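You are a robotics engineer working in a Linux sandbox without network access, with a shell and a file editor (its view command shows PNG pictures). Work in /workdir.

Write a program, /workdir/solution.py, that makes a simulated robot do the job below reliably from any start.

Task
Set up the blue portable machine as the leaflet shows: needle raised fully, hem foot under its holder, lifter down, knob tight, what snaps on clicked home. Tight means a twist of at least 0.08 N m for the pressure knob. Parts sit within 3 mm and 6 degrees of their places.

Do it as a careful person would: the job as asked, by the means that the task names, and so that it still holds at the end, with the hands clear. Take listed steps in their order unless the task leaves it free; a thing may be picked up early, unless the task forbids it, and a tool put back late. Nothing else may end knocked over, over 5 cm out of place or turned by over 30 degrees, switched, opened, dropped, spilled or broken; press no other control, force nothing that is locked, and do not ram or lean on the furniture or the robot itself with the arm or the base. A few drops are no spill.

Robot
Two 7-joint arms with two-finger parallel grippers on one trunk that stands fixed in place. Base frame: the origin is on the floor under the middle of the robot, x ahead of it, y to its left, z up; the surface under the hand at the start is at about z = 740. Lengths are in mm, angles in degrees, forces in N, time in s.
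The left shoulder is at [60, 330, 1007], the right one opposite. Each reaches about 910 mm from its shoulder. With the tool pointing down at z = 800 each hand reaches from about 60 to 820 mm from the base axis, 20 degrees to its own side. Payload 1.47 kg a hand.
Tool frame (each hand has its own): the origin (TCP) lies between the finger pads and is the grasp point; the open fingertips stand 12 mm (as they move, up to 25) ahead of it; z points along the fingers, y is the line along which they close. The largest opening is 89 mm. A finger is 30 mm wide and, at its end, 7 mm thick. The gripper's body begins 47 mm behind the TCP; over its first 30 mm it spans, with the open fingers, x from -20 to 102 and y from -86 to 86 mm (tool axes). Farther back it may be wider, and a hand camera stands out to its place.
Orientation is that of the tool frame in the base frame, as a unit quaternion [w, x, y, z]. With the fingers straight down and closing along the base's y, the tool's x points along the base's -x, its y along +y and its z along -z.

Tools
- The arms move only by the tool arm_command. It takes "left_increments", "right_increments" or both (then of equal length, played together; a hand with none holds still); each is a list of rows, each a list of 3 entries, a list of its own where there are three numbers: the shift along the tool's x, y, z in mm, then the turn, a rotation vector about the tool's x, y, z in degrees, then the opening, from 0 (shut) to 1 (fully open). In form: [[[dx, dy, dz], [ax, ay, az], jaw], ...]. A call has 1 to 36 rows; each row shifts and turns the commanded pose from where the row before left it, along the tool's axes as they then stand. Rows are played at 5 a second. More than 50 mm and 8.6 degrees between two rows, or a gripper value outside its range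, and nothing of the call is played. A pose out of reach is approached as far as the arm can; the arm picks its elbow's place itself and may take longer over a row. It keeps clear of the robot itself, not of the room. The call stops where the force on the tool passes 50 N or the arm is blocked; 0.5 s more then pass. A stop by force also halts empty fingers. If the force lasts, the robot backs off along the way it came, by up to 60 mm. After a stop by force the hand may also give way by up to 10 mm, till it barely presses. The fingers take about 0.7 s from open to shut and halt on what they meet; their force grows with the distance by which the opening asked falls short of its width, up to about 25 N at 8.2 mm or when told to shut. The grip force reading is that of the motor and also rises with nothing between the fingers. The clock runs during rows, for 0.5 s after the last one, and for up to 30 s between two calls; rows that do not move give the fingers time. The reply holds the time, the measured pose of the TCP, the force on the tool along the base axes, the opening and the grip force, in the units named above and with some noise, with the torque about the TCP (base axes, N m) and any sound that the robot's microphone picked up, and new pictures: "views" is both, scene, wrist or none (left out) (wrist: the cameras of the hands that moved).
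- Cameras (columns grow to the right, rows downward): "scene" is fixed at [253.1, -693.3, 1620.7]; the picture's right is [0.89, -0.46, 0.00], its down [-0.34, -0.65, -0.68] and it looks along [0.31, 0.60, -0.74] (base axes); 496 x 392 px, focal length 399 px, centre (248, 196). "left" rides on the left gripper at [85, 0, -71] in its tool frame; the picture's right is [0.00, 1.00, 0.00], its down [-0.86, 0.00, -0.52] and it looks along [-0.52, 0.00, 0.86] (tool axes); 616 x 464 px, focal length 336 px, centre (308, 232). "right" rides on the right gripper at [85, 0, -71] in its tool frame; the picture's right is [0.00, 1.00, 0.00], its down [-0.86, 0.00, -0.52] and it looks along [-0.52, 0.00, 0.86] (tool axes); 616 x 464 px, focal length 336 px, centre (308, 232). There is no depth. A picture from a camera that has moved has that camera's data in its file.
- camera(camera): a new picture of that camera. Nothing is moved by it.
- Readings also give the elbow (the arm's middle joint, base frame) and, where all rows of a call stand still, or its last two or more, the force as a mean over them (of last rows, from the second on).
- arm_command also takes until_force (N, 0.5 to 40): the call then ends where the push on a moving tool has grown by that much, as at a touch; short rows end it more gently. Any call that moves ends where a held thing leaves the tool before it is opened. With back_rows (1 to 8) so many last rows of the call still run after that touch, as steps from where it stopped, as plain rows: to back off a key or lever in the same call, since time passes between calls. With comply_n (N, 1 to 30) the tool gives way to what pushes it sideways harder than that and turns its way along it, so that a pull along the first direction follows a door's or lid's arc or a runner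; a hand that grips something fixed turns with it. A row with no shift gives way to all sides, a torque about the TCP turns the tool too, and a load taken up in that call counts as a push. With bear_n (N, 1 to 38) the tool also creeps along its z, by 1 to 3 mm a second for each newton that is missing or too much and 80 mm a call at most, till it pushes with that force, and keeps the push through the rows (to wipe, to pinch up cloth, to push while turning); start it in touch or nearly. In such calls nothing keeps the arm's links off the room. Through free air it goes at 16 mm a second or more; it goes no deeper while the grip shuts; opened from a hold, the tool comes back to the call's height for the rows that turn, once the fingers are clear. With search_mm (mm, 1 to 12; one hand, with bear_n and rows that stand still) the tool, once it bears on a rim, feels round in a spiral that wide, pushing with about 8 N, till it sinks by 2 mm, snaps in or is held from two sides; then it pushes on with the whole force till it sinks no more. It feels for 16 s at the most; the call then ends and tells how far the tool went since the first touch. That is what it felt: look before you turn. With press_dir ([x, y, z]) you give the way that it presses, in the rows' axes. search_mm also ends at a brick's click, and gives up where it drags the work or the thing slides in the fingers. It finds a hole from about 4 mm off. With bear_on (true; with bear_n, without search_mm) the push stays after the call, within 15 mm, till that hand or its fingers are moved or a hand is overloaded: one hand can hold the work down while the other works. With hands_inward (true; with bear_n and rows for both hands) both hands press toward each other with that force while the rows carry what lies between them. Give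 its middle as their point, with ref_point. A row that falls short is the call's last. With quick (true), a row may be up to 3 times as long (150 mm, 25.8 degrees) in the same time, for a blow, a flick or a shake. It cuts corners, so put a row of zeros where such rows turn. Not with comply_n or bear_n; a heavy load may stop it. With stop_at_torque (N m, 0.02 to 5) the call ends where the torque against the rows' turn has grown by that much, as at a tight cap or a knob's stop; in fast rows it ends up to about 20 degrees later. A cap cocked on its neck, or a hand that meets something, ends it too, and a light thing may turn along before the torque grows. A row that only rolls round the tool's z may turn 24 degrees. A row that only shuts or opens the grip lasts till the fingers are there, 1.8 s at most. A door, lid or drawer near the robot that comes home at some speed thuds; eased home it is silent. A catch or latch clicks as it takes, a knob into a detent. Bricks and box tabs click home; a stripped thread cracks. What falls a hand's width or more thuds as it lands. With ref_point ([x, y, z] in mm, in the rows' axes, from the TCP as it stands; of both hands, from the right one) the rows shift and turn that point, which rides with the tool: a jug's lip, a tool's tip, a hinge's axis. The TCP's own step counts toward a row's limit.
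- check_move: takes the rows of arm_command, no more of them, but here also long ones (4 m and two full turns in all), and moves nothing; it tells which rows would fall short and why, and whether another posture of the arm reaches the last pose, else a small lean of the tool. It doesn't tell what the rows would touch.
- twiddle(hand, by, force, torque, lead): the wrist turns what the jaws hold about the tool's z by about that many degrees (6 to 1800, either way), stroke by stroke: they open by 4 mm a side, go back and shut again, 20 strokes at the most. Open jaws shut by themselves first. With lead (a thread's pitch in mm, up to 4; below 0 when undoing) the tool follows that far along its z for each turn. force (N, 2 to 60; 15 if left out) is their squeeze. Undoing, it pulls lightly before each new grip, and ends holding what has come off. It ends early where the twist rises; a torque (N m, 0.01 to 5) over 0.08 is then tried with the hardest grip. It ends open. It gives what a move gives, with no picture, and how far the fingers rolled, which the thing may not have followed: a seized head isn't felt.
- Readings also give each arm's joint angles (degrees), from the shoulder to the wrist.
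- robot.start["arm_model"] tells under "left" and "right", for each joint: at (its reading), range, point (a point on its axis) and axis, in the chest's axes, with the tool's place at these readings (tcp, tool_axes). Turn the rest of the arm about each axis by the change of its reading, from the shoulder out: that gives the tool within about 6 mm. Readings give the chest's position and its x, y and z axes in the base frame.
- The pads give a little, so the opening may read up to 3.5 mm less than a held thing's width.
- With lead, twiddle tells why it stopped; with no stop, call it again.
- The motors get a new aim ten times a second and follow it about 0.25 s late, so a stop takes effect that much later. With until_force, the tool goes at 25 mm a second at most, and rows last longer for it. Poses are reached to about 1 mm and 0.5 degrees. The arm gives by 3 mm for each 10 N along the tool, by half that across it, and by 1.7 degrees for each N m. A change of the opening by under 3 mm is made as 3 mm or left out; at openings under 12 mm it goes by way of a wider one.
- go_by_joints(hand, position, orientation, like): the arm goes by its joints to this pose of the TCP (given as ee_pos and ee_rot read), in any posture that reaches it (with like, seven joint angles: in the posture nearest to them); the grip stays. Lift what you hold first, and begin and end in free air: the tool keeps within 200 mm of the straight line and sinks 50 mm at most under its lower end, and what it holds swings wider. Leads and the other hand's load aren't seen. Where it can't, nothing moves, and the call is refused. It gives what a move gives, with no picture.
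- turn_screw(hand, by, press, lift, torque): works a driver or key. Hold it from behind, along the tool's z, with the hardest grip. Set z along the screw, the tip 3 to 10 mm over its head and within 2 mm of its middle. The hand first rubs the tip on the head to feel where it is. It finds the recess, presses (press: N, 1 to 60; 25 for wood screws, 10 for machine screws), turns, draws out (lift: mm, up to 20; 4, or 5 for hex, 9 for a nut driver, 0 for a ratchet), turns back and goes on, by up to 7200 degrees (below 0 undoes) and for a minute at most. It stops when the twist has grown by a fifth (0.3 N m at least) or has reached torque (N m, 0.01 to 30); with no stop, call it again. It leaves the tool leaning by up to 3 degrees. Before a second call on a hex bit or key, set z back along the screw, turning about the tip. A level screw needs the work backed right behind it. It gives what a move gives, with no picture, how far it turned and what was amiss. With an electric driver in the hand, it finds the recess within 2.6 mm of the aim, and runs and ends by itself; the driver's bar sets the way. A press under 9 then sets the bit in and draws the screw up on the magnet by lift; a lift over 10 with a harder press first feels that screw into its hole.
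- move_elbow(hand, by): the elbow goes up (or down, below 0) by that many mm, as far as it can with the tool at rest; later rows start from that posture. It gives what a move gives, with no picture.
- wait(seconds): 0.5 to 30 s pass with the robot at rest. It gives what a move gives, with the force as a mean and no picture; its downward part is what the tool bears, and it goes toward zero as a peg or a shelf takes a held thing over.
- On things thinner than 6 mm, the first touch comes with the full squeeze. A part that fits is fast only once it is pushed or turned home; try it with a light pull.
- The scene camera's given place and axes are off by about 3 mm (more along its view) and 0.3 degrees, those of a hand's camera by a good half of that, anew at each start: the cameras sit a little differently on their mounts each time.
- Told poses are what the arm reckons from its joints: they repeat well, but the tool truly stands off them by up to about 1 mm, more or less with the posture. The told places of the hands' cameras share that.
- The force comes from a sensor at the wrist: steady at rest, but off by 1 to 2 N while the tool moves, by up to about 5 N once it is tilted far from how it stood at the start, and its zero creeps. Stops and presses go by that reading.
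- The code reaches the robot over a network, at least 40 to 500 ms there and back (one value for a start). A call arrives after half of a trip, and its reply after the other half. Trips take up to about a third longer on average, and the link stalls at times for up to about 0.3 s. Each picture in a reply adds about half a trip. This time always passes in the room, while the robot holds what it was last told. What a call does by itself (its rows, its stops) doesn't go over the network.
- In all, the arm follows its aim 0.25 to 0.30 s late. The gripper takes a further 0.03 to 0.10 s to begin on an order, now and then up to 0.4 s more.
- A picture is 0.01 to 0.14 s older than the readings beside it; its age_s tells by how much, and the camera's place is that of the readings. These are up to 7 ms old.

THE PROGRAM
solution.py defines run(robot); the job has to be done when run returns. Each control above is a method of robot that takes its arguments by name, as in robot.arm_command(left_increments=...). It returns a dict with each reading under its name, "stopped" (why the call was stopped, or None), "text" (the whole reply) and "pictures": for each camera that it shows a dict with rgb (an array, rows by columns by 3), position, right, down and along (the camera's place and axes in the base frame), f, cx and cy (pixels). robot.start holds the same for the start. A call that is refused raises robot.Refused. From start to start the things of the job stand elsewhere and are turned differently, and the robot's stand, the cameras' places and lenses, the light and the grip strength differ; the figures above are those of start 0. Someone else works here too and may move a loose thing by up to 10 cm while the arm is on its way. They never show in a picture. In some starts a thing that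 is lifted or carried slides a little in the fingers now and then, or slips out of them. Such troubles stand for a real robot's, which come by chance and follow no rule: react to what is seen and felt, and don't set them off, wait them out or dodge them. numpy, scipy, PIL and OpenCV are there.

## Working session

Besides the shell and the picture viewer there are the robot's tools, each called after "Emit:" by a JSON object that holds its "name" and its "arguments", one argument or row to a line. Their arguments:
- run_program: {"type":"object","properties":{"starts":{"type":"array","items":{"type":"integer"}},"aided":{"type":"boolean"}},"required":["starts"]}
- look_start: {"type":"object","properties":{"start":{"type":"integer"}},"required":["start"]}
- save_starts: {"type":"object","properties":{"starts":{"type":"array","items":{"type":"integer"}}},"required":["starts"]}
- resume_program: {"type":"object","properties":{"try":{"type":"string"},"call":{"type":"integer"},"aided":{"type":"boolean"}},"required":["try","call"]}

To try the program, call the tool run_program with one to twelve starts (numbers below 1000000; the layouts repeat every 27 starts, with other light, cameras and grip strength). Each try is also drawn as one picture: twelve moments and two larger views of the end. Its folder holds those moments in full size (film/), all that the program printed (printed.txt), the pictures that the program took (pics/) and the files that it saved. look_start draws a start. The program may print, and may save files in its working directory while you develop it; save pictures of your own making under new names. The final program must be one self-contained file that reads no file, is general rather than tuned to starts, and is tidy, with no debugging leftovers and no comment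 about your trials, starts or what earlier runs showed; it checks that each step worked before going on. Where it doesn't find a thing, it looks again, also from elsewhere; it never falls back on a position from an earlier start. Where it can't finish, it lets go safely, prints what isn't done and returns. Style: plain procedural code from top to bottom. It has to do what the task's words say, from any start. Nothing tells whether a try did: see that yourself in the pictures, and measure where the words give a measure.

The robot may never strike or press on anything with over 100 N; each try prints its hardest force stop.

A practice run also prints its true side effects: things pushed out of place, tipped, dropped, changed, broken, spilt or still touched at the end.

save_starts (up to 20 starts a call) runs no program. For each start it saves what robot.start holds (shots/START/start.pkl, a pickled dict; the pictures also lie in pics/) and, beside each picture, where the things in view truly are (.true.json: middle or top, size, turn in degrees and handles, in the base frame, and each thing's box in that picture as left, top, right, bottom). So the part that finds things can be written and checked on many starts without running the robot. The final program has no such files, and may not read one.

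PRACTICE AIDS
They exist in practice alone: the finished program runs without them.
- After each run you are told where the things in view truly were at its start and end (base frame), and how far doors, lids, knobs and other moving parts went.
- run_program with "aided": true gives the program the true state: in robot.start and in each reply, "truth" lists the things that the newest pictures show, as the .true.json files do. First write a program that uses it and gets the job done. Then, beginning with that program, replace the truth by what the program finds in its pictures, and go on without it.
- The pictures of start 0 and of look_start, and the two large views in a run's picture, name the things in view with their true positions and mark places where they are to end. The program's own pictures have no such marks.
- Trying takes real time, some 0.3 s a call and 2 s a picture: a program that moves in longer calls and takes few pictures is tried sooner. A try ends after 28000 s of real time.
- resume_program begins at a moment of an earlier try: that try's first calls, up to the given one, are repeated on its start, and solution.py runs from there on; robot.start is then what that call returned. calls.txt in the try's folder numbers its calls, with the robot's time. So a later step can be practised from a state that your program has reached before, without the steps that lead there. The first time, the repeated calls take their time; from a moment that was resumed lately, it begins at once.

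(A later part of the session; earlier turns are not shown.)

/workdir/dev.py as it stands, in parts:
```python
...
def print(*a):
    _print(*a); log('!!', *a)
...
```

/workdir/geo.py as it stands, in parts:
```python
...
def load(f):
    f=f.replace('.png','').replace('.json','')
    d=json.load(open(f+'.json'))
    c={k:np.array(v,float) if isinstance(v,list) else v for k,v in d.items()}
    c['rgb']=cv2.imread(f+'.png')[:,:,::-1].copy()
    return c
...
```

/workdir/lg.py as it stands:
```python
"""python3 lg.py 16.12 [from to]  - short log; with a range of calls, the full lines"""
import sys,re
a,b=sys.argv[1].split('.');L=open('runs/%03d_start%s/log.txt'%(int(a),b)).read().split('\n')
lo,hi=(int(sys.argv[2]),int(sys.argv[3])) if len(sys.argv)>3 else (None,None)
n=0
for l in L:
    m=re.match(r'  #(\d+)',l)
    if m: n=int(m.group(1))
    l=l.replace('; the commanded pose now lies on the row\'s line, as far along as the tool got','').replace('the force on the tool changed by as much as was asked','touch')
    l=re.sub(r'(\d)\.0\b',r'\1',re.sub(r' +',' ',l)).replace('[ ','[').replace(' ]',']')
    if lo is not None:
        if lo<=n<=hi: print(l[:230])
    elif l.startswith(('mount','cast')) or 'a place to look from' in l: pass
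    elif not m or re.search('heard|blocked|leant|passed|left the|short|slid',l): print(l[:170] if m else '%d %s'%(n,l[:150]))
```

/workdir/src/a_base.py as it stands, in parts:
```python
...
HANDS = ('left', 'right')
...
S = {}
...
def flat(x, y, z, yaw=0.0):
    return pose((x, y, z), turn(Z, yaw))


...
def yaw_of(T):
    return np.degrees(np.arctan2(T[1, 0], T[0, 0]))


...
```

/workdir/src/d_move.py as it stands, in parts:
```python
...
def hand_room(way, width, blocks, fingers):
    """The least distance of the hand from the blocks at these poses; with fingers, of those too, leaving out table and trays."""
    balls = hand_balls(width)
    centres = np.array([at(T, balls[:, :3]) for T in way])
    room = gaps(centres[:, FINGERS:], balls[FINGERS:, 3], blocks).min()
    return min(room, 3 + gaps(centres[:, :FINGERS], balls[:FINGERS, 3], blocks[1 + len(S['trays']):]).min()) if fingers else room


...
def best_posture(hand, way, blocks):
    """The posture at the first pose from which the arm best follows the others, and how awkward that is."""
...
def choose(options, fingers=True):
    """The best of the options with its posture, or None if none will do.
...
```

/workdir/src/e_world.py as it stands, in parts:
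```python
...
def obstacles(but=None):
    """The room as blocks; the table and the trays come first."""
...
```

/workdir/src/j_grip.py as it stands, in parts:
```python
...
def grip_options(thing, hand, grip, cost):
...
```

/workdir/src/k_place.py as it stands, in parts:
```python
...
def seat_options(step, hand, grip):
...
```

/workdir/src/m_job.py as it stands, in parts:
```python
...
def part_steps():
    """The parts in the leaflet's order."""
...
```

View /workdir/tmp/o.png

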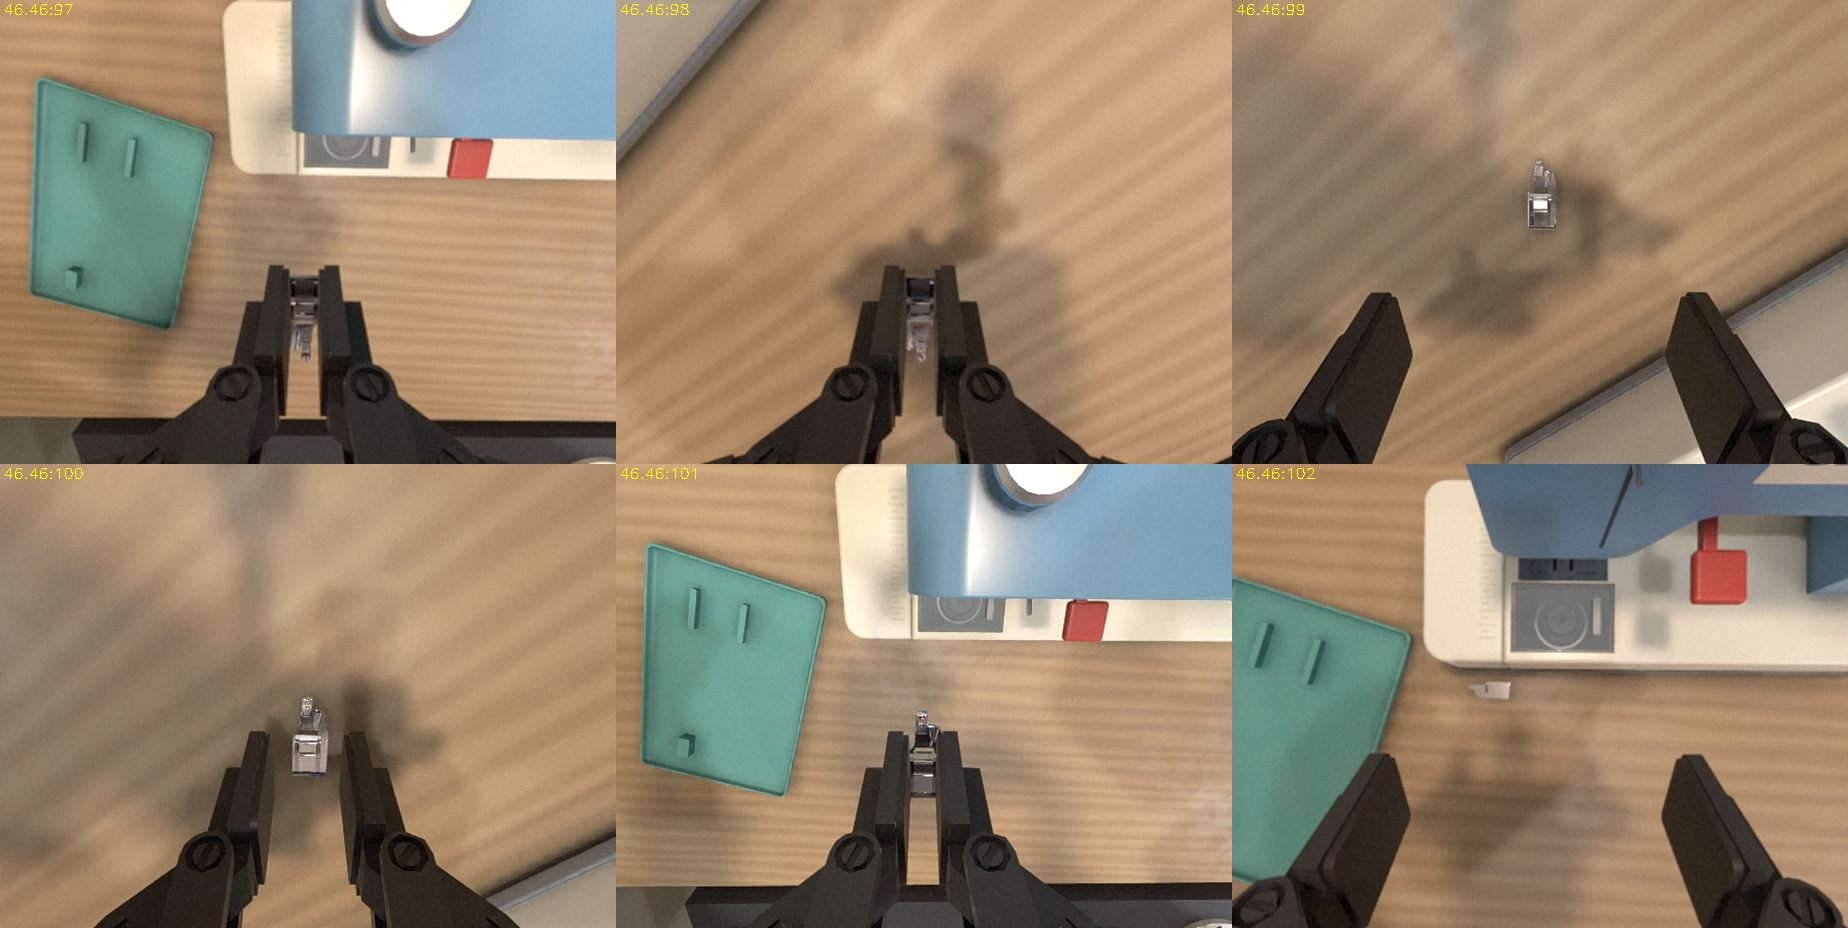

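```bash
cd /workdir && cat > tmp/t31.py <<'E'
from dv import *
s=pickle.load(open('runs/046_start46/state_0707.pkl','rb')); S.update(s)
step=part_steps()[-1]
print(S['machine'][:3,3],yaw_of(S['machine']),S['trays'])
S['things']=[]
for P in (flat(462,8,740,40),flat(432,-30,740,-39),flat(432,-30,740,0),flat(490,-30,740,0),flat(490,85,740,0),flat(490,200,740,0),flat(490,200,740,30)):
  for hand in HANDS:
   for k in (0,1):
    opts=grip_options(dict(kind='foot',T=P),hand,step['holds'][k],0)
    plan=choose(opts)
    o=opts[0]
    print(P[:2,3],round(yaw_of(P)),hand,k,plan and (round(plan['cost']),plan['joints'].round()), round(hand_room(o['way'],o['width'],obstacles(),True),1), round(best_posture(hand,o['way'],obstacles())[1]))
for hand in HANDS:
    for k,grip in enumerate(step['holds']):
        o=seat_options(step,hand,grip)[0]
        print(hand,k,round(hand_room(o['way'],o['width'],obstacles(),False),1), round(best_posture(hand,o['way'],obstacles())[1]))
E
python3 - <<'E'
import sys; sys.path.insert(0,'/workdir')
exec(open('/workdir/tmp/t31.py').read())
E
python3 lg.py 46.46 722 737 | cut -c1-200; grep -n "^marks" runs/046_start46/log.txt | tail -8; grep -n "^marks\|^machine" runs/046_start46/log.txt | head -8; cat src/l_controls.py
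```

```text
[591.61  89.25 741.17] 0.10198930085090763 [array([498.09, 368.98, 740.  ]), array([ 560.02, -349.28,  740.  ]), array([ 699.09, -363.85,  740.  ]), array([ 617.66, -324.44,  740.  ]), array([425.06, 393.68, 740.  ]), array([468.17, 300.53, 740.  ]), array([512.52, 269.34, 740.  ]), array([617.07, 316.05, 740.  ]), array([ 734.09, -286.4 ,  740.  ]), array([ 751.25, -333.07,  740.  ]), array([ 677.48, -307.28,  740.  ]), array([ 641.12, -388.46,  740.  ]), array([ 584.18, -411.58,  740.  ]), array([412.38, 320.  , 740.  ])]
[462.   8.] 40 left 0 None -2.6 24
[462.   8.] 40 left 1 None 1.6 22
[462.   8.] 40 right 0 None -2.6 302
[462.   8.] 40 right 1 None 1.6 269
[432. -30.] -39 left 0 None -2.6 238
[432. -30.] -39 left 1 None 1.6 253
[432. -30.] -39 right 0 None -2.6 22
[432. -30.] -39 right 1 None 1.6 20
[432. -30.] 0 left 0 None -2.6 81
[432. -30.] 0 left 1 None 1.6 72
[432. -30.] 0 right 0 None -2.6 97
[432. -30.] 0 right 1 None 1.6 95
[490. -30.] 0 left 0 None -2.6 66
[490. -30.] 0 left 1 None 1.6 51
[490. -30.] 0 right 0 None -2.6 76
[490. -30.] 0 right 1 None 1.6 70
[490.  85.] 0 left 0 None -2.6 136
[490.  85.] 0 left 1 None 1.6 129
[490.  85.] 0 right 0 None -2.6 43
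[490.  85.] 0 right 1 None 1.6 33
[490. 200.] 0 left 0 None -2.6 180
[490. 200.] 0 left 1 None 1.3 184
[490. 200.] 0 right 0 None -2.6 53
[490. 200.] 0 right 1 None 1.3 70
[490. 200.] 30 left 0 None -2.6 105
[490. 200.] 30 left 1 None 1.3 104
[490. 200.] 30 right 0 None -2.6 70
[490. 200.] 30 right 1 None 1.3 60
left 0 1.5 13
left 1 2.8 15
right 0 1.5 27
right 1 2.8 31
 #722 t1069 l [446.6 297.4 826.9] F [0.3 -0.3 -0.6] tz 0.01 w 14.7 
 #723 t1070 l [446.5 251.7 828.7] F [0.4 -0.4 -0.4] tz 0.01 w 14.7 
 #724 t1072 l [441.1 204.6 831.8] F [0.6 -0.3 -0.9] tz 0.01 w 14.7 
 #725 t1074 l [430.6 158. 835.1] F [0.3 -0.3 -0.6] tz 0.01 w 14.7 
 OTHER POSTURE [42, 4, -20, 135, 10, 47, -39] [35, 4, -7, 134, 11, 46, -77] [43, 4, -14, 134, 12, 46, -77]
 #726 t1075 l [415.3 113. 840.7] F [0.4 -0.2 -0.6] tz 0.01 w 14.7 
 #727 t1077 l [394.6 68.6 846.6] F [0.1 -0.1 -0.5] tz 0.01 w 14.7 
 #728 t1078 l [466. 13.4 806.3] F [0.2 -0.2 -0.3] tz 0.02 w 14.7 
begin_at a bare place on the table 0.5s ('left', 'cost 14', 'head -140 lean 10', [32, 23, 3, 115, 12, 46, -114])
 #729 t1079 l [465.8 13.8 806.6] F [0. -0.3 -0.3] tz 0.01 w 14.7 
 #730 P88 picture left w 14.7
held moved [-0.1 0. -0.9 -0. 0.2 -0.] 0.54
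 #731 t1080 l [465.6 13.3 790.4] F [-0.3 -0.2 -0.7] tz 0.01 w 14.7 
 #732 t1082 l [466. 13.3 767.5] F [0.1 0.1 0.5] tz 0.01 w 14.7 until_force=4 stopped in row 9 (left hand): touch
 #733 t1083 l [466. 13.2 767.6] F [0.1 -0.3 0.3] tz 0.02 w 19.5 
 #734 t1084 l [465.7 13.2 787.2] F [0. -0.3 -0.3] tz 0.01 w 19.5 
 #735 t1090 l [441.5 -8.3 827.9] F [0.2 -0.2 -0.1] tz 0.02 w 19.5 travel 
 #736 t1091 l [441.4 -8.5 827.1] F [0.6 0.3 -0.2] tz 0.02 w 88.3 
begin_at the hem foot 0.2s ('left', 'cost 420', 'head 40 lean 9', [51, 18, -7, 119, -12, 43, 94])
 #737 t1092 l [441.4 -8.5 827.1] F [0.6 0.3 -0.3] tz 0.01 w 88.3 
592:marks [ 0.5 -0.3  0.2  0.3] 0.93 M [592.4  85.5 740.2] 0.33
651:marks [-0.3 -0.1 -0.4 -0.6] 0.81 M [593.3  85.9 739.6] -0.26
701:marks [ 0.8  0.2 -0.   0.1] 0.80 M [593.9  86.  740. ] -0.17
754:marks [-1.  -0.1 -0.4  0.1] 0.85 M [592.7  85.9 739.6] -0.10
809:marks [0.7 0.4 0.4 0.1] 0.87 M [593.2  86.2 740.4] -0.02
858:marks [ 0.1 -0.2  0.1 -0.1] 0.90 M [593.4  86.1 740.1] -0.10
915:marks [0.  0.3 0.8 0.1] 0.83 M [593.   86.3 740.8] 0.05
945:marks [-1.2  3.   1.2  0.1] 0.60 M [591.6  89.2 741.2] 0.10
18:machine [592.3, 86.68, 740.0, -0.14]
66:marks [ 0.7 -1.8  0.4  0.2] 0.87 M [593.   84.9 740.4] 0.03
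113:marks [0.1 0.1 0.3 0. ] 0.83 M [593.1  85.  740.3] 0.06
166:marks [-0.  -0.1  0.   0.1] 0.80 M [593.1  84.9 740. ] 0.14
221:marks [-0.6 -0.   0.2  0.3] 0.93 M [592.9  84.7 740.2] 0.47
239:marks [-0.1  0.3  0.2  0.1] 0.99 M [592.9  84.9 740.2] 0.53
307:marks [-1.9 -0.2 -0.2 -0.1] 0.85 M [591.4  84.8 739.8] 0.42
364:marks [ 1.1  0.8 -0.2 -0.2] 0.92 M [592.5  85.8 739.8] 0.21


# ---------------------------------------------------------------- the wheel and the lifter

def mark_angle(pic):
    """The way that the red mark on the wheel's face points, from the back over the top, in degrees."""
    grid = np.array([(x, 0, z) for x in np.arange(-23, 23, 0.25) for z in np.arange(-23, 23, 0.25) if x * x + z * z < 23 ** 2])
    points = at(S['machine'], WHEEL - 5 * Y + grid)
    red = grid[(sample(pic['tone'], project(pic, points))[:, 0] > 0.6) & shows(pic, points)]
    if not 100 < len(red) < 1200:
        raise Trouble('the red mark of the wheel does not show')
    along = np.linalg.svd(red - red.mean(0), full_matrices=False)[2][0]
    x, _, z = along * np.sign(along @ red.mean(0))
    return np.degrees(np.arctan2(z, x))


def wheel_pose(lean, back=0):
    """The tool's pose with its fingers around the wheel and its camera before the wheel's face."""
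    R = S['machine'][:3, :3] @ aim(0, lean, -90)
    return pose(at(S['machine'], WHEEL) - R[:, 2] * (13 + back), R)


def raise_needle():
    """Turn the wheel stroke by stroke, its top toward the front, till its red mark is on top."""
    hand, stroke = 'right', 35
    options = [dict(hand=hand, way=[wheel_pose(lean, 55), wheel_pose(lean), wheel_pose(lean + stroke)], width=WIDEST, cost=0, lean=lean)
               for lean in range(-10, 66, 5)]
    first = lean = begin_at(options, 'the wheel', False)['lean']
    jaws(hand, WIDEST)
    find_marks(look(hand), WINDER)
    go(hand, wheel_pose(lean), step=10, rest=1)

    def roll_to(end):
        go(hand, *[wheel_pose(a) for a in np.linspace(lean, end, int(abs(end - lean) / 5) + 2)[1:]], rest=1)
        return end

    for _ in range(10):
        todo = (90 - mark_angle(look(hand)) + 90) % 360 - 90
        if abs(todo) < 3:
            break
        if not first - 8 < lean + todo < first + stroke + 4:
            lean = roll_to(first if todo > 0 else first + stroke)
        if not 50 < jaws(hand, 0) < 62:
            jaws(hand, WIDEST)
            break
        lean = roll_to(np.clip(lean + todo, first - 8, first + stroke + 4))
        jaws(hand, WIDEST)
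    go(hand, wheel_pose(lean, 55), step=10)
    if abs(todo) >= 3:
        raise Trouble('the red mark of the wheel does not come to the top')


def paddle_at(angle):
    """The pose, in the room, of the lifter when it is turned down by this angle."""
    return S['machine'] @ pose(LIFTER, turn(Y, -angle))


def lifter_angle(pic):
    points = np.array([(x, y, 3.5) for x in np.arange(-78, -57, 3) for y in np.arange(-8, 9, 4)])
    angles = np.arange(-10, 71, 2)
    red = np.array([coloured(pic, at(paddle_at(a), points), 'red') for a in angles])
    if red.max() < 0.4:
        raise Trouble('the lifter does not show')
    return angles[red > red.max() - 0.1].mean()


def lower_lifter():
    """Press the lifter's paddle down along its arc with the shut fingers."""
    options = []
    for hand in HANDS:
        for lean in (84, 88, 92):
            way = [corner_at(at(paddle_at(a), (-60, 0, 3)), S['machine'][:3, :3] @ aim(0, lean), 0) for a in (-8, 20, 48)]
            options.append(dict(hand=hand, way=[shifted(way[0], -70 * ahead(way[0]))] + way, width=0, cost=abs(lean - 88)))
    plan = begin_at(options, 'the lifter', False)
    hand, R = plan['hand'], plan['way'][0][:3, :3]
    jaws(hand, 0)
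    go(hand, plan['way'][1], step=10)
    for angle in range(0, 49, 8):
        T = corner_at(at(paddle_at(angle), (-60, 0, 3)), R, 0)
        if feel(hand, T, 15):
            break
    blocked = angle < 48 or np.linalg.norm(here(hand)[:3, 3] - T[:3, 3]) > 5
    go(hand, shifted(here(hand), 4 * Z - 6 * ahead(here(hand))), shifted(here(hand), 10 * Z - 40 * ahead(here(hand))), plan['way'][0], step=10)
    jaws(hand, WIDEST)
    if blocked or lifter_angle(look(hand)) < 35:
        raise Trouble('the lifter does not go all the way down')
```

```bash
cd /workdir && cat src/b_arm.py | sed -n '/def hand_balls/,/^def strain/p' | head -70; cat > tmp/t32.py <<'E'
from dv import *
for run in ('046_start46','046_start32','046_start50','045_start101'):
  steps=part_steps()
  fs=sorted(glob.glob('runs/%s/state_*.pkl'%run))
  for step,f in zip(steps,fs[:14]+fs[15:16]):
    S.update(pickle.load(open(f,'rb')))
    out=[]
    for k,grip in enumerate(step['holds'][:3]):
        best=None
        for o in seat_options(step,'left',grip)+seat_options(step,'right',grip):
            r=hand_room(o['way'],o['width'],obstacles(),False)
            if best is None or r>best[0]: best=r,o
        r,o=best
        j=np.argmin([hand_room(o['way'],o['width'],[b],False) for b in obstacles()])-1-len(S['trays'])
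        out.append((round(float(r),1),int(j)))
    print(run[-3:],step['name'],out)
  if run!='046_start46': continue
E
python3 - <<'E' | grep -v "post\|cap\|reel\|felt" 
import sys; sys.path.insert(0,'/workdir')
exec(open('/workdir/tmp/t32.py').read())
E
```

```text
def hand_balls(width):
    """The hand as balls (x, y, z, radius) in the tool's frame; the first ones are the fingers."""
    w, tip = width / 2, tip_depth(width)
    half = [(x, w + 4, tip - 4, 4) for x in (-11, 0, 11)]
    half += [(x, w + 6, tip - z, 6) for x in (-9, 9) for z in (14, 26)]
    half += [(x, w + 10, tip - 42, 11) for x in (-7, 7)]
    half += [(0, w + 26, tip - 56, 17), (0, w + 30, tip - 72, 17), (0, 28, -75, 29), (0, 18, -115, 39)]
    balls = [(x, s * y, z, r) for x, y, z, r in half for s in (1, -1)]
    balls += [(-42, y, z, 17) for y in (-18, 18) for z in (-93, -112)]
    return np.array(balls + [(87, 0, -81, 24), (58, 0, -108, 18), (0, 0, -160, 44), (0, 0, -205, 48), (0, 0, -245, 52)])


def arm_balls(hand, joints, width, load=()):
    """Centres of the balls of hand, load and arm for rows of joint angles, and their radii."""
    arm = links(hand, joints)
    tool = np.vstack([np.reshape(load, (-1, 4)), hand_balls(width)])
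    centres = [np.einsum('nij,kj->nki', arm['R'], tool[:, :3]) + arm['p'][:, None]]
    forward, bulge = arm['axes'][:, 4] * SENSE[hand][4], arm['axes'][:, 5] * np.sign(SHOULDER[hand][1])
    centres += [(arm['wrist'] - back * forward + aside * bulge)[:, None] for back, aside, _ in FOREARM] + [arm['elbow'][:, None]]
    return np.concatenate(centres, 1), np.r_[tool[:, 3], FOREARM[:, 2], 92]


def block(T, x0, x1, y0, y1, z0, z1):
    return inv(T @ flat((x0 + x1) / 2, (y0 + y1) / 2, (z0 + z1) / 2)), vec(x1 - x0, y1 - y0, z1 - z0) / 2


def gaps(centres, radii, blocks):
    """Each ball's distance from the nearest block."""
    gap = np.full(centres.shape[:-1], 500.0)
    for back, half in blocks:
        d = np.abs(at(back, centres)) - half
        gap = np.minimum(gap, np.linalg.norm(np.maximum(d, 0), axis=-1) + np.minimum(d.max(-1), 0))
    return gap - radii


def strain(hand, joints):
t46 bobbin case [(5.5, 6)]
t46 wound bobbin [(8.0, 6)]
t46 hook cover [(9.3, 8)]
t46 bed extension [(-29.5, 2), (-10.5, 2), (-29.5, 2)]
t46 empty bobbin [(20.2, 11), (21.3, 11), (18.3, 3)]
t46 pressure knob [(23.2, 10), (22.7, 10)]
t46 hem foot [(1.5, 19), (2.8, 19)]
t32 bobbin case [(5.5, 6)]
t32 wound bobbin [(8.0, 6)]
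t32 hook cover [(9.3, 8)]
t32 bed extension [(-29.5, 2), (-10.5, 2), (-29.5, 2)]
t32 empty bobbin [(20.2, 11), (21.2, 11), (18.3, 3)]
t32 pressure knob [(23.2, 10), (22.7, 10)]
t32 hem foot [(1.5, 21), (2.8, 21)]
t50 bobbin case [(5.5, 6)]
t50 wound bobbin [(8.0, 6)]
t50 hook cover [(9.3, 8)]
t50 bed extension [(-29.5, 2), (-10.5, 2), (-29.5, 2)]
t50 empty bobbin [(20.3, 11), (21.4, 11), (18.3, 3)]
t50 pressure knob [(23.2, 10), (22.6, 10)]
t50 hem foot [(1.5, 19), (2.8, 19)]
101 bobbin case [(5.5, 6)]
101 wound bobbin [(8.0, 6)]
101 hook cover [(9.3, 8)]
101 bed extension [(-29.5, 2), (-10.5, 2), (-29.5, 2)]
101 empty bobbin [(20.3, 11), (21.3, 11), (18.3, 3)]
101 pressure knob [(23.1, 10), (22.7, 10)]
101 hem foot [(1.5, 19), (2.8, 19)]
```

```bash
cd /workdir && python3 lg.py 46.41 150 215 | cut -c1-170 | grep -v "OTHER"; python3 lg.py 46.40 36 62 | cut -c1-200| grep -v "OTHER"
```

```text
 #150 P21 picture left w 12
inspect [0.2 0.2 1. 0.3 1.2 0.] 0.96
fitted hook cover [0.2 0.2 0.5 0.3 1.2 0.] clicks 1
===== fit bed extension call 150 t 205 cpu 28
 #151 t214 l [518. 90.2 1114.7] F [-0.4 0.3 0.6] tz -0.00 w 12 travel 
 #152 t216 l [743.6 -94.2 1142.5] F [-0.3 0.3 0.8] tz -0.01 w 12 
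 #153 t219 l [846.4 65.3 961.9] F [-0.1 0.4 0.9] tz -0.00 w 12 
 #154 t221 l [846.1 67.3 871.6] F [-0.3 0.1 0.7] tz 0.00 w 12 
 #155 t222 l [846. 67. 871.9] F [-0.5 0.3 0.5] tz 0.01 w 88.8 
begin_at the bed extension 6.3s ('left', 'cost 774', 'head -63 lean 54', [-8, 75, 49, 48, 5, 36, -71])
 #156 t223 l [846. 67. 871.9] F [-0.6 0.3 0.5] tz -0.00 w 88.8 
 #157 P22 picture left w 88.8
notice 1.2s extension(859,41,740|116 0.95)
locate extension [859.4 41.8 740. -0. 0. 116.7] 0.93 
 #158 t226 l [846.4 67.7 826.4] F [-0.3 0.6 0.5] tz -0.00 w 68.8 
 #159 t227 l [846.3 67.6 826.4] F [-0.2 0.5 0.6] tz 0.00 w 68.8 
 #160 P23 picture left w 68.8
locate extension [859.5 41.7 740. 0. -0. 116.7] 0.93 
 #161 t228 l [846.3 67.7 826.4] F [-0.2 0.4 0.6] tz -0.01 w 68.8 
 #162 t230 l [845.4 69.1 790.3] F [-0.8 0.3 0.5] tz -0.00 w 68.8 until_force=6 
 #163 t232 l [846.4 68.4 790.9] F [-0.2 0.3 -0.1] tz -0.00 w 68.8 
 #164 t233 l [846.3 68.4 790.7] F [-0.3 0.2 -0.1] tz -0.00 w 68.8 
 #165 t234 l [846.3 68.4 790.7] F [-0.4 0.4 0.1] tz -0.00 w 68.8 
 #166 t235 l [846.3 68.4 790.7] F [-0.1 0.3 0.1] tz -0.01 w 68.8 
 #167 t236 l [846. 67.7 790.6] F [-0.1 0. 0.4] tz 0.00 w 68.8 
 #168 t238 l [846. 67.5 790.7] F [-0.3 -0.1 0.5] tz -0.00 w 57.6 
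 #169 t240 l [847.2 68.6 825.9] F [-0.1 0.3 -0.5] tz 0.01 w 57.6 
 #170 t241 l [845.7 67.5 835.] F [-0.3 -0.3 -0.4] tz -0.01 w 57.6 
 #171 t244 l [872.6 158.9 1032.] F [-0.2 0.4 -0.9] tz -0.01 w 57.6 travel 
 #172 t246 l [735.8 71.2 1109.2] F [-0.1 0.5 0.] tz 0.01 w 57.6 
 #173 t248 l [599.4 181.5 1151.1] F [-0.3 0.8 -0.7] tz 0.02 w 57.6 
 #174 t250 l [439.7 313.5 1130.] F [-0.3 0.6 -0.4] tz 0.01 w 57.6 
 #175 t251 l [465.7 257.2 1057.2] F [-0.3 0.4 -0.3] tz 0.01 w 57.6 
 #176 t253 l [474.5 194. 980.7] F [0.2 0.6 -0.4] tz -0.00 w 57.6 
 #177 t255 l [466.1 127.7 904.3] F [-0.2 0.6 -0.5] tz 0.00 w 57.6 
 #178 t257 l [445.2 64.6 830.4] F [-0.4 1. 0.1] tz 0.00 w 52 
begin_at a bare place on the table 0.6s ('left', 'cost 22', 'head -140 lean 54', [13, 35, 2, 102, 41, 84, -145])
 #179 t258 l [445.1 64.5 830.5] F [-0.3 0.8 0.1] tz 0.01 w 3.6 stopped in row 1 (left hand): the held thing left the tool
 #180 P24 picture left w 3.6
!! Trying again: the part has left the fingers
 #181 t263 l [409.1 65. 935.8] F [-0.3 0.4 0.4] tz 0.01 w 0 travel 
 #182 t265 l [409.1 65. 935.9] F [-0.2 0.5 0.6] tz 0.00 w 88.8 
begin_at a place to look from 0.1s ('left', 'cost 95', 'head 0 lean 31', [37, -16, 6, 147, -39, 31, 74])
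 #183 t266 l [409.1 65. 935.9] F [-0.3 0.6 0.7] tz 0.01 w 88.8 
 #184 P25 picture left w 88.8
notice 4.6s bobbin(575,291,744|0 1.00 ) extension(410,48,740|40 0.96)
 #185 t272 l [353.8 0.5 904.3] F [-0.5 0.1 0.8] tz 0.01 w 88.8 travel 
begin_at the bed extension 0.1s ('left', 'cost 103', 'head 40 lean 40', [52, 8, 15, 124, -43, 70, 130])
 #186 t273 l [353.8 1. 904.3] F [0. -0.1 0.5] tz 0.01 w 88.8 
 #187 P26 picture left w 88.8
notice 1.1s extension(410,48,739|40 0.96)
locate extension [410. 48.2 740. 0. 0. 40.5] 0.93 
 #188 t277 l [393. 33.5 827.4] F [-0.3 0.1 0.8] tz 0.00 w 68.8 
 #189 t278 l [393. 33.4 827.6] F [-0.1 0.2 0.9] tz 0.01 w 68.8 
 #190 P27 picture left w 68.8
locate extension [410.5 48.7 740. 0. 0. 40.5] 0.76 
 #191 t279 l [393. 33.3 827.6] F [-0.1 0.5 0.6] tz 0.01 w 68.8 
 #192 t281 l [394.1 34.4 791.9] F [0. 0.2 0.7] tz -0.00 w 68.8 until_force=6 
 #193 t282 l [393. 33.7 792.1] F [-0.5 0.2 0.3] tz 0.01 w 68.8 
 #194 t284 l [393. 33.6 792.2] F [-0.5 0.3 0.1] tz 0.00 w 57.2 
 #195 t286 l [393. 34.5 827.7] F [-0.4 0.5 -0.5] tz 0.01 w 57.2 
 #196 t287 l [392.9 33.9 837.2] F [0.1 0. -0.2] tz 0.01 w 57.2 
 #197 t289 l [483. 103.5 876.3] F [-0.5 -0.1 -0.5] tz 0.01 w 57.2 travel 
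 #198 t291 l [496.1 199.2 904.4] F [0. 0.2 -0.1] tz 0.01 w 57.2 
 #199 t293 l [582.9 174. 863.9] F [-0.5 0.2 -0.1] tz 0.01 w 57.2 
begin_at the place of the bed extension 0.2s ('left', 'cost 101', 'head 0 lean 39', [-21, 14, 35, 130, -97, 15, 102])
 #200 t294 l [582.9 174. 863.9] F [-0.2 0.3 -0.2] tz 0.01 w 57.2 
 #201 P28 picture left w 57.2
held moved [0.4 -0. -0.9 0. 0.2 0.] 0.83
marks [-0.5 -0.2 -0.1 0.4] 0.77 M [642.5 85.4 739.9] 0.36
 #202 t296 l [651.3 175. 829.8] F [-0.1 0.4 -0.3] tz 0.01 w 57.2 
 #203 t297 l [651.1 175. 830.] F [-0.1 0.6 -0.3] tz 0.01 w 57.2 
 #204 P29 picture left w 57.2
held moved [0.4 -0. -0.8 0.1 0.2 0.] 0.83
 #205 t298 l [652.1 174.2 829.8] F [-0.2 0.3 -0.3] tz 0.01 w 57.2 
 #206 t300 l [651.4 173.5 814.2] F [-0.6 0.4 -0.1] tz -0.00 w 57.2 until_force=6 
 #207 t301 l [651.3 173.6 814.4] F [-0.6 0.5 -0.4] tz 0.01 w 57.2 
 #208 t302 l [651.6 174.1 815.1] F [-0.4 0.1 0.] tz 0.01 w 57.2 
 #209 t303 l [651.7 174.3 814.7] F [-0.3 0. -0.4] tz 0.02 w 57.2 
 height 10
 #210 t305 l [651.9 173.8 804.2] F [-0.2 0.2 1.1] tz 0.02 w 57.2 until_force=6 stopped in row 5 (left hand): touch
 height -0.5
 height -0.5
 #211 t306 l [651.1 174. 804.4] F [-0.2 0. 0.5] tz 0.01 w 64.4 
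 #212 t307 l [651.7 174. 830.7] F [0.1 0. 0.5] tz 0.02 w 64.8 
 #213 t310 l [581.2 173.5 864.1] F [0. 0.3 0.2] tz 0.01 w 64.4 
begin_at the place of the bed extension 0.1s ('left', 'cost 120', 'head 0 lean 40', [-17, 13, 31, 130, -97, 14, 103])
 #214 t310 l [582.6 173.6 864.3] F [0.3 0.5 0.3] tz 0.01 w 64.4 
 #215 P30 picture left w 64.4
marks [-0.3 -0. -0.3 0.3] 0.86 M [642.6 85.2 739.7] 0.70
inspect [0.1 17.4 -0.4 0.1 0.2 -0.3] 0.90
 #36 t80 l [657.1 360.6 778.4] F [0. -1.1 0.] tz -0.01 w 44.8 
 #37 t83 l [656.9 360.5 778.2] F [-0.2 -0.8 0.3] tz 0.00 w 32.3 
 #38 t84 l [657. 360.7 796.5] F [-0.2 -0.8 -0.1] tz -0.00 w 32.3 
 #39 t86 l [657.3 359.8 823.6] F [-0.1 -0.8 -0.2] tz 0.00 w 32.3 
 #40 t88 l [616.3 221.6 875.4] F [-0.2 -0.9 -0.4] tz -0.00 w 32.3 travel 
 #41 t90 l [501.8 124.4 893.2] F [-0.2 -0.7 -0.4] tz 0.00 w 32.3 
 #42 t92 l [563.8 94.2 863.2] F [0.1 -0.7 0.1] tz -0.01 w 0 heard: thud | stopped (left hand): the held thing left the tool
begin_at the place of the bobbin case 0.2s stopped (left hand): the held thing left the tool; the commanded pose is now the measured one
!! Trying again: stopped (left hand): the held thing left the tool; the commanded pose is now the measured one
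 #43 t93 l [563.7 93.8 903.9] F [-0.2 -0.7 0.2] tz 0.00 w 0 travel 
 #44 t97 l [529.2 103.7 935.4] F [-0.1 -0.6 -0.3] tz 0.01 w 0 
 #45 t99 l [529.4 103.3 935.5] F [0. -0.5 0.] tz 0.02 w 88.8 
begin_at a place to look from 0.2s ('left', 'cost 99', 'head -14 lean 31', [33, -3, -8, 138, -22, 15, 30])
 #46 t100 l [529.4 103.3 935.5] F [0.1 -0.5 -0.1] tz 0.00 w 88.8 
 #47 P8 picture left w 88.8
notice 4.8s bobbin(652,290,745|0 1.00 red) bobbin(593,293,745|0 0.99 ) case(555,98,746|0 0.83) knob(704,272,743|0 0.68) extension(473,4,741|17 0.98)
 #48 t108 l [509.5 163.2 813.4] F [-0.7 -0.2 -1.2] tz 0.06 w 88.8 travel 
begin_at the bobbin case 0.4s ('left', 'cost 93', 'head -55 lean 51', [-9, 31, 2, 140, -69, -47, 10])
 #49 t109 l [509.6 163.2 813.5] F [-0.7 -0.3 -1.] tz 0.07 w 88.8 
 #50 P9 picture left w 88.8
notice 0.9s case(555,99,740|0 0.92)
locate case [555.4 99.4 740. 0. 0. 0.] 0.97 
 #51 t113 l [549.2 108.8 791.9] F [-0.7 -0.5 -1.] tz 0.06 w 44.8 
 #52 t114 l [549. 108.8 791.8] F [-0.6 -0.4 -0.9] tz 0.06 w 44.8 
 #53 P10 picture left w 44.8
locate case [555.4 99.2 740. 0. 0. 0.] 0.93 
 #54 t116 l [549.5 107.8 791.8] F [-0.7 -0.5 -1.] tz 0.06 w 44.8 
 #55 t118 l [549.6 107.8 774.9] F [-0.7 -0.3 -1.] tz 0.06 w 44.8 until_force=6 
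 #56 t120 l [549.6 107.7 773.9] F [-0.8 -0.4 -1.] tz 0.06 w 44.8 
 #57 t121 l [549.6 107.7 774.] F [-0.5 -0.5 -0.9] tz 0.07 w 44.8 
 #58 t122 l [549.1 108.7 775.] F [-0.8 -0.2 -1.] tz 0.06 w 44.8 
 #59 t124 l [548.8 107.3 775.1] F [-1. -0.1 -1.] tz 0.06 w 44.8 
 #60 t125 l [549.4 107.7 773.8] F [-0.9 -0.3 -0.9] tz 0.05 w 44.8 
 #61 t127 l [549.5 107.7 774.] F [-0.5 -0.4 -0.7] tz 0.06 w 32.3 
 #62 t129 l [548.5 107.8 791.8] F [-0.7 -0.3 -1.1] tz 0.06 w 32.3 
```

```bash
cd /workdir && for r in 030_start4 032_start13 032_start14 032_start8 033_start9 034_start27 034_start5 036_start31 043_start47 044_start20; do echo "== $r"; awk '/held thing left/{f=1} f' runs/$r/log.txt | grep "^notice\|^!!\|^fitted\|^locate" | grep -v "^notice [0-9.]*s $" | head -7 | cut -c1-210; done
```

```text
== 030_start4
!! Trying again: stopped (left hand): the held thing left the tool; the commanded pose is now the measured one
notice 3.8s bobbin(525,221,742|0 0.99 ) knob(637,204,744|0 0.70)
notice 4.0s reel(634,-382,745|0 0.90 red) reel(624,-446,745|0 0.89 yellow) post(693,-392,746|0 0.87) cap(573,-372,750|0 0.84) felt(500,-427,748|0 0.83) felt(512,-362,754|0 0.81) cap(563,-434,751|0 0.79)
notice 4.2s bobbin(526,221,743|0 1.00 ) extension(432,64,740|-98 0.97) cover(319,174,737|-106 0.81)
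notice 1.5s cover(318,171,740|-108 0.96)
locate cover [ 317.9  171.7  740.    -0.    -0.  -108.1] 0.98 
locate cover [ 318.   171.8  740.    -0.    -0.  -108. ] 0.81 
== 032_start13
!! While clearing the hands: stopped (left hand): the held thing left the tool; the commanded pose is now the measured one
== 032_start14
!! Trying again: stopped (left hand): the held thing left the tool; the commanded pose is now the measured one
notice 3.1s bobbin(576,292,746|0 0.97 ) cover(529,140,739|-72 0.91) knob(687,267,743|0 0.63)
notice 1.1s cover(529,139,741|-71 0.92)
locate cover [529.8 139.  740.   -0.   -0.  -72.2] 0.93 
locate cover [529.8 139.1 740.    0.   -0.  -72.4] 0.81 
fitted hook cover [ 0.2 -0.1  1.1  0.7  0.9  0.2] clicks 1
notice 1.1s extension(859,39,742|116 0.95)
== 032_start8
!! Trying again: stopped (right hand): the held thing left the tool; the commanded pose is now the measured one
notice 4.0s foot(484,273,755|113 0.59)
notice 2.3s foot(487,282,742|110 0.79)
locate foot [487.5 282.5 740.   -0.    0.  110.5] 0.90 
locate foot [487.5 282.5 740.   -0.    0.  110.4] 0.86 
notice 2.0s foot(446,2,750|40 0.60)
locate foot [452.7   7.3 740.   -0.    0.   40.7] 0.78 
== 033_start9
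!! Trying again: stopped (left hand): the held thing left the tool; the commanded pose is now the measured one
notice 3.3s knob(600,338,744|0 0.58)
notice 3.9s post(715,-242,748|0 0.98) post(711,-292,747|0 0.97) cap(589,-297,749|0 0.88) reel(651,-302,745|0 0.84 yellow) reel(655,-238,745|0 0.82 red) felt(525,-294,747|0 0.82) felt(532,-229,753|0 0.75) cap(59
notice 3.8s extension(454,118,740|-112 0.89) knob(600,338,743|0 0.65)
notice 2.4s reel(656,-237,746|0 0.82 red) cap(595,-232,749|0 0.74)
notice 3.8s bobbin(494,382,745|0 1.00 ) foot(506,451,754|-13 0.80) knob(599,339,743|0 0.70)
notice 3.5s felt(527,-293,748|0 0.84) felt(531,-228,749|0 0.83) cap(585,-296,747|0 0.81) cap(589,-232,748|0 0.79)
== 034_start27
!! Trying again: stopped (right hand): the held thing left the tool; the commanded pose is now the measured one
notice 1.1s felt(559,-400,750|0 0.88) cap(637,-436,748|0 0.77) cap(613,-378,748|0 0.76)
locate felt [ 559.4 -400.9  752.    -0.     0.     0. ] 0.89 
locate felt [ 559.8 -400.6  752.     0.    -0.    -0. ] 0.72 
fitted left felt [ 0.  -0.6  0.5 -0.  -0.1 -0. ] clicks 4
notice 5.3s felt(568,-111,741|0 0.98)
notice 0.8s felt(567,-110,742|0 0.88)
== 034_start5
!! Trying again: stopped (left hand): the held thing left the tool; the commanded pose is now the measured one
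notice 4.7s bobbin(525,170,743|0 0.99 ) cover(445,307,740|78 0.80) foot(519,240,756|2 0.74) knob(637,152,743|0 0.68)
notice 1.4s cover(445,306,740|77 0.83)
locate cover [446.1 307.8 740.9  -2.7   3.1  78. ] 0.94 
locate cover [446.  307.1 740.    0.   -0.   77.8] 0.87 
!! Trying again: the hook cover is not quite in its place
!! Trying again: the hook cover is not quite in its place
== 036_start31
!! Trying again: stopped (right hand): the held thing left the tool; the commanded pose is now the measured one
notice 5.4s extension(431,63,740|-98 0.92) foot(449,-42,750|41 0.81)
notice 2.2s foot(444,-48,751|40 0.56)
locate foot [451.8 -41.8 740.    0.   -0.   41.6] 0.67 
locate foot [450.5 -43.1 740.   -0.    0.   42. ] 0.67 
fitted hem foot [1.  0.5 0.  0.  0.  0. ] clicks 0
== 043_start47
!! Trying again: stopped (left hand): the held thing left the tool; the commanded pose is now the measured one
notice 4.5s cover(771,43,743|-172 0.82)
notice 1.6s cover(770,42,741|-172 0.86)
locate cover [ 770.7   42.   740.    -0.    -0.  -172.6] 0.82 
locate cover [ 770.6   41.9  740.     0.    -0.  -172.8] 0.67 
notice 1.7s cover(433,-64,740|-40 0.91)
locate cover [433.2 -65.  740.    0.   -0.  -40.8] 1.00 
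== 044_start20
!! Trying again: stopped (left hand): the held thing left the tool; the commanded pose is now the measured one
notice 5.6s extension(427,99,740|-56 0.82)
notice 5.3s bobbin(554,344,743|0 1.00 red) bobbin(494,350,743|0 1.00 ) extension(428,99,741|-56 0.97) knob(604,322,743|0 0.61)
notice 5.1s bobbin(555,342,744|0 1.00 red) bobbin(495,348,744|0 1.00 ) case(571,411,743|0 0.94) foot(496,419,753|-5 0.91)
notice 1.9s cover(595,134,801|0 0.65) cover(590,201,801|90 0.58)
notice 0.7s cover(600,223,801|89 0.48)
!! Trying again: the hook cover is not where it was seen
```

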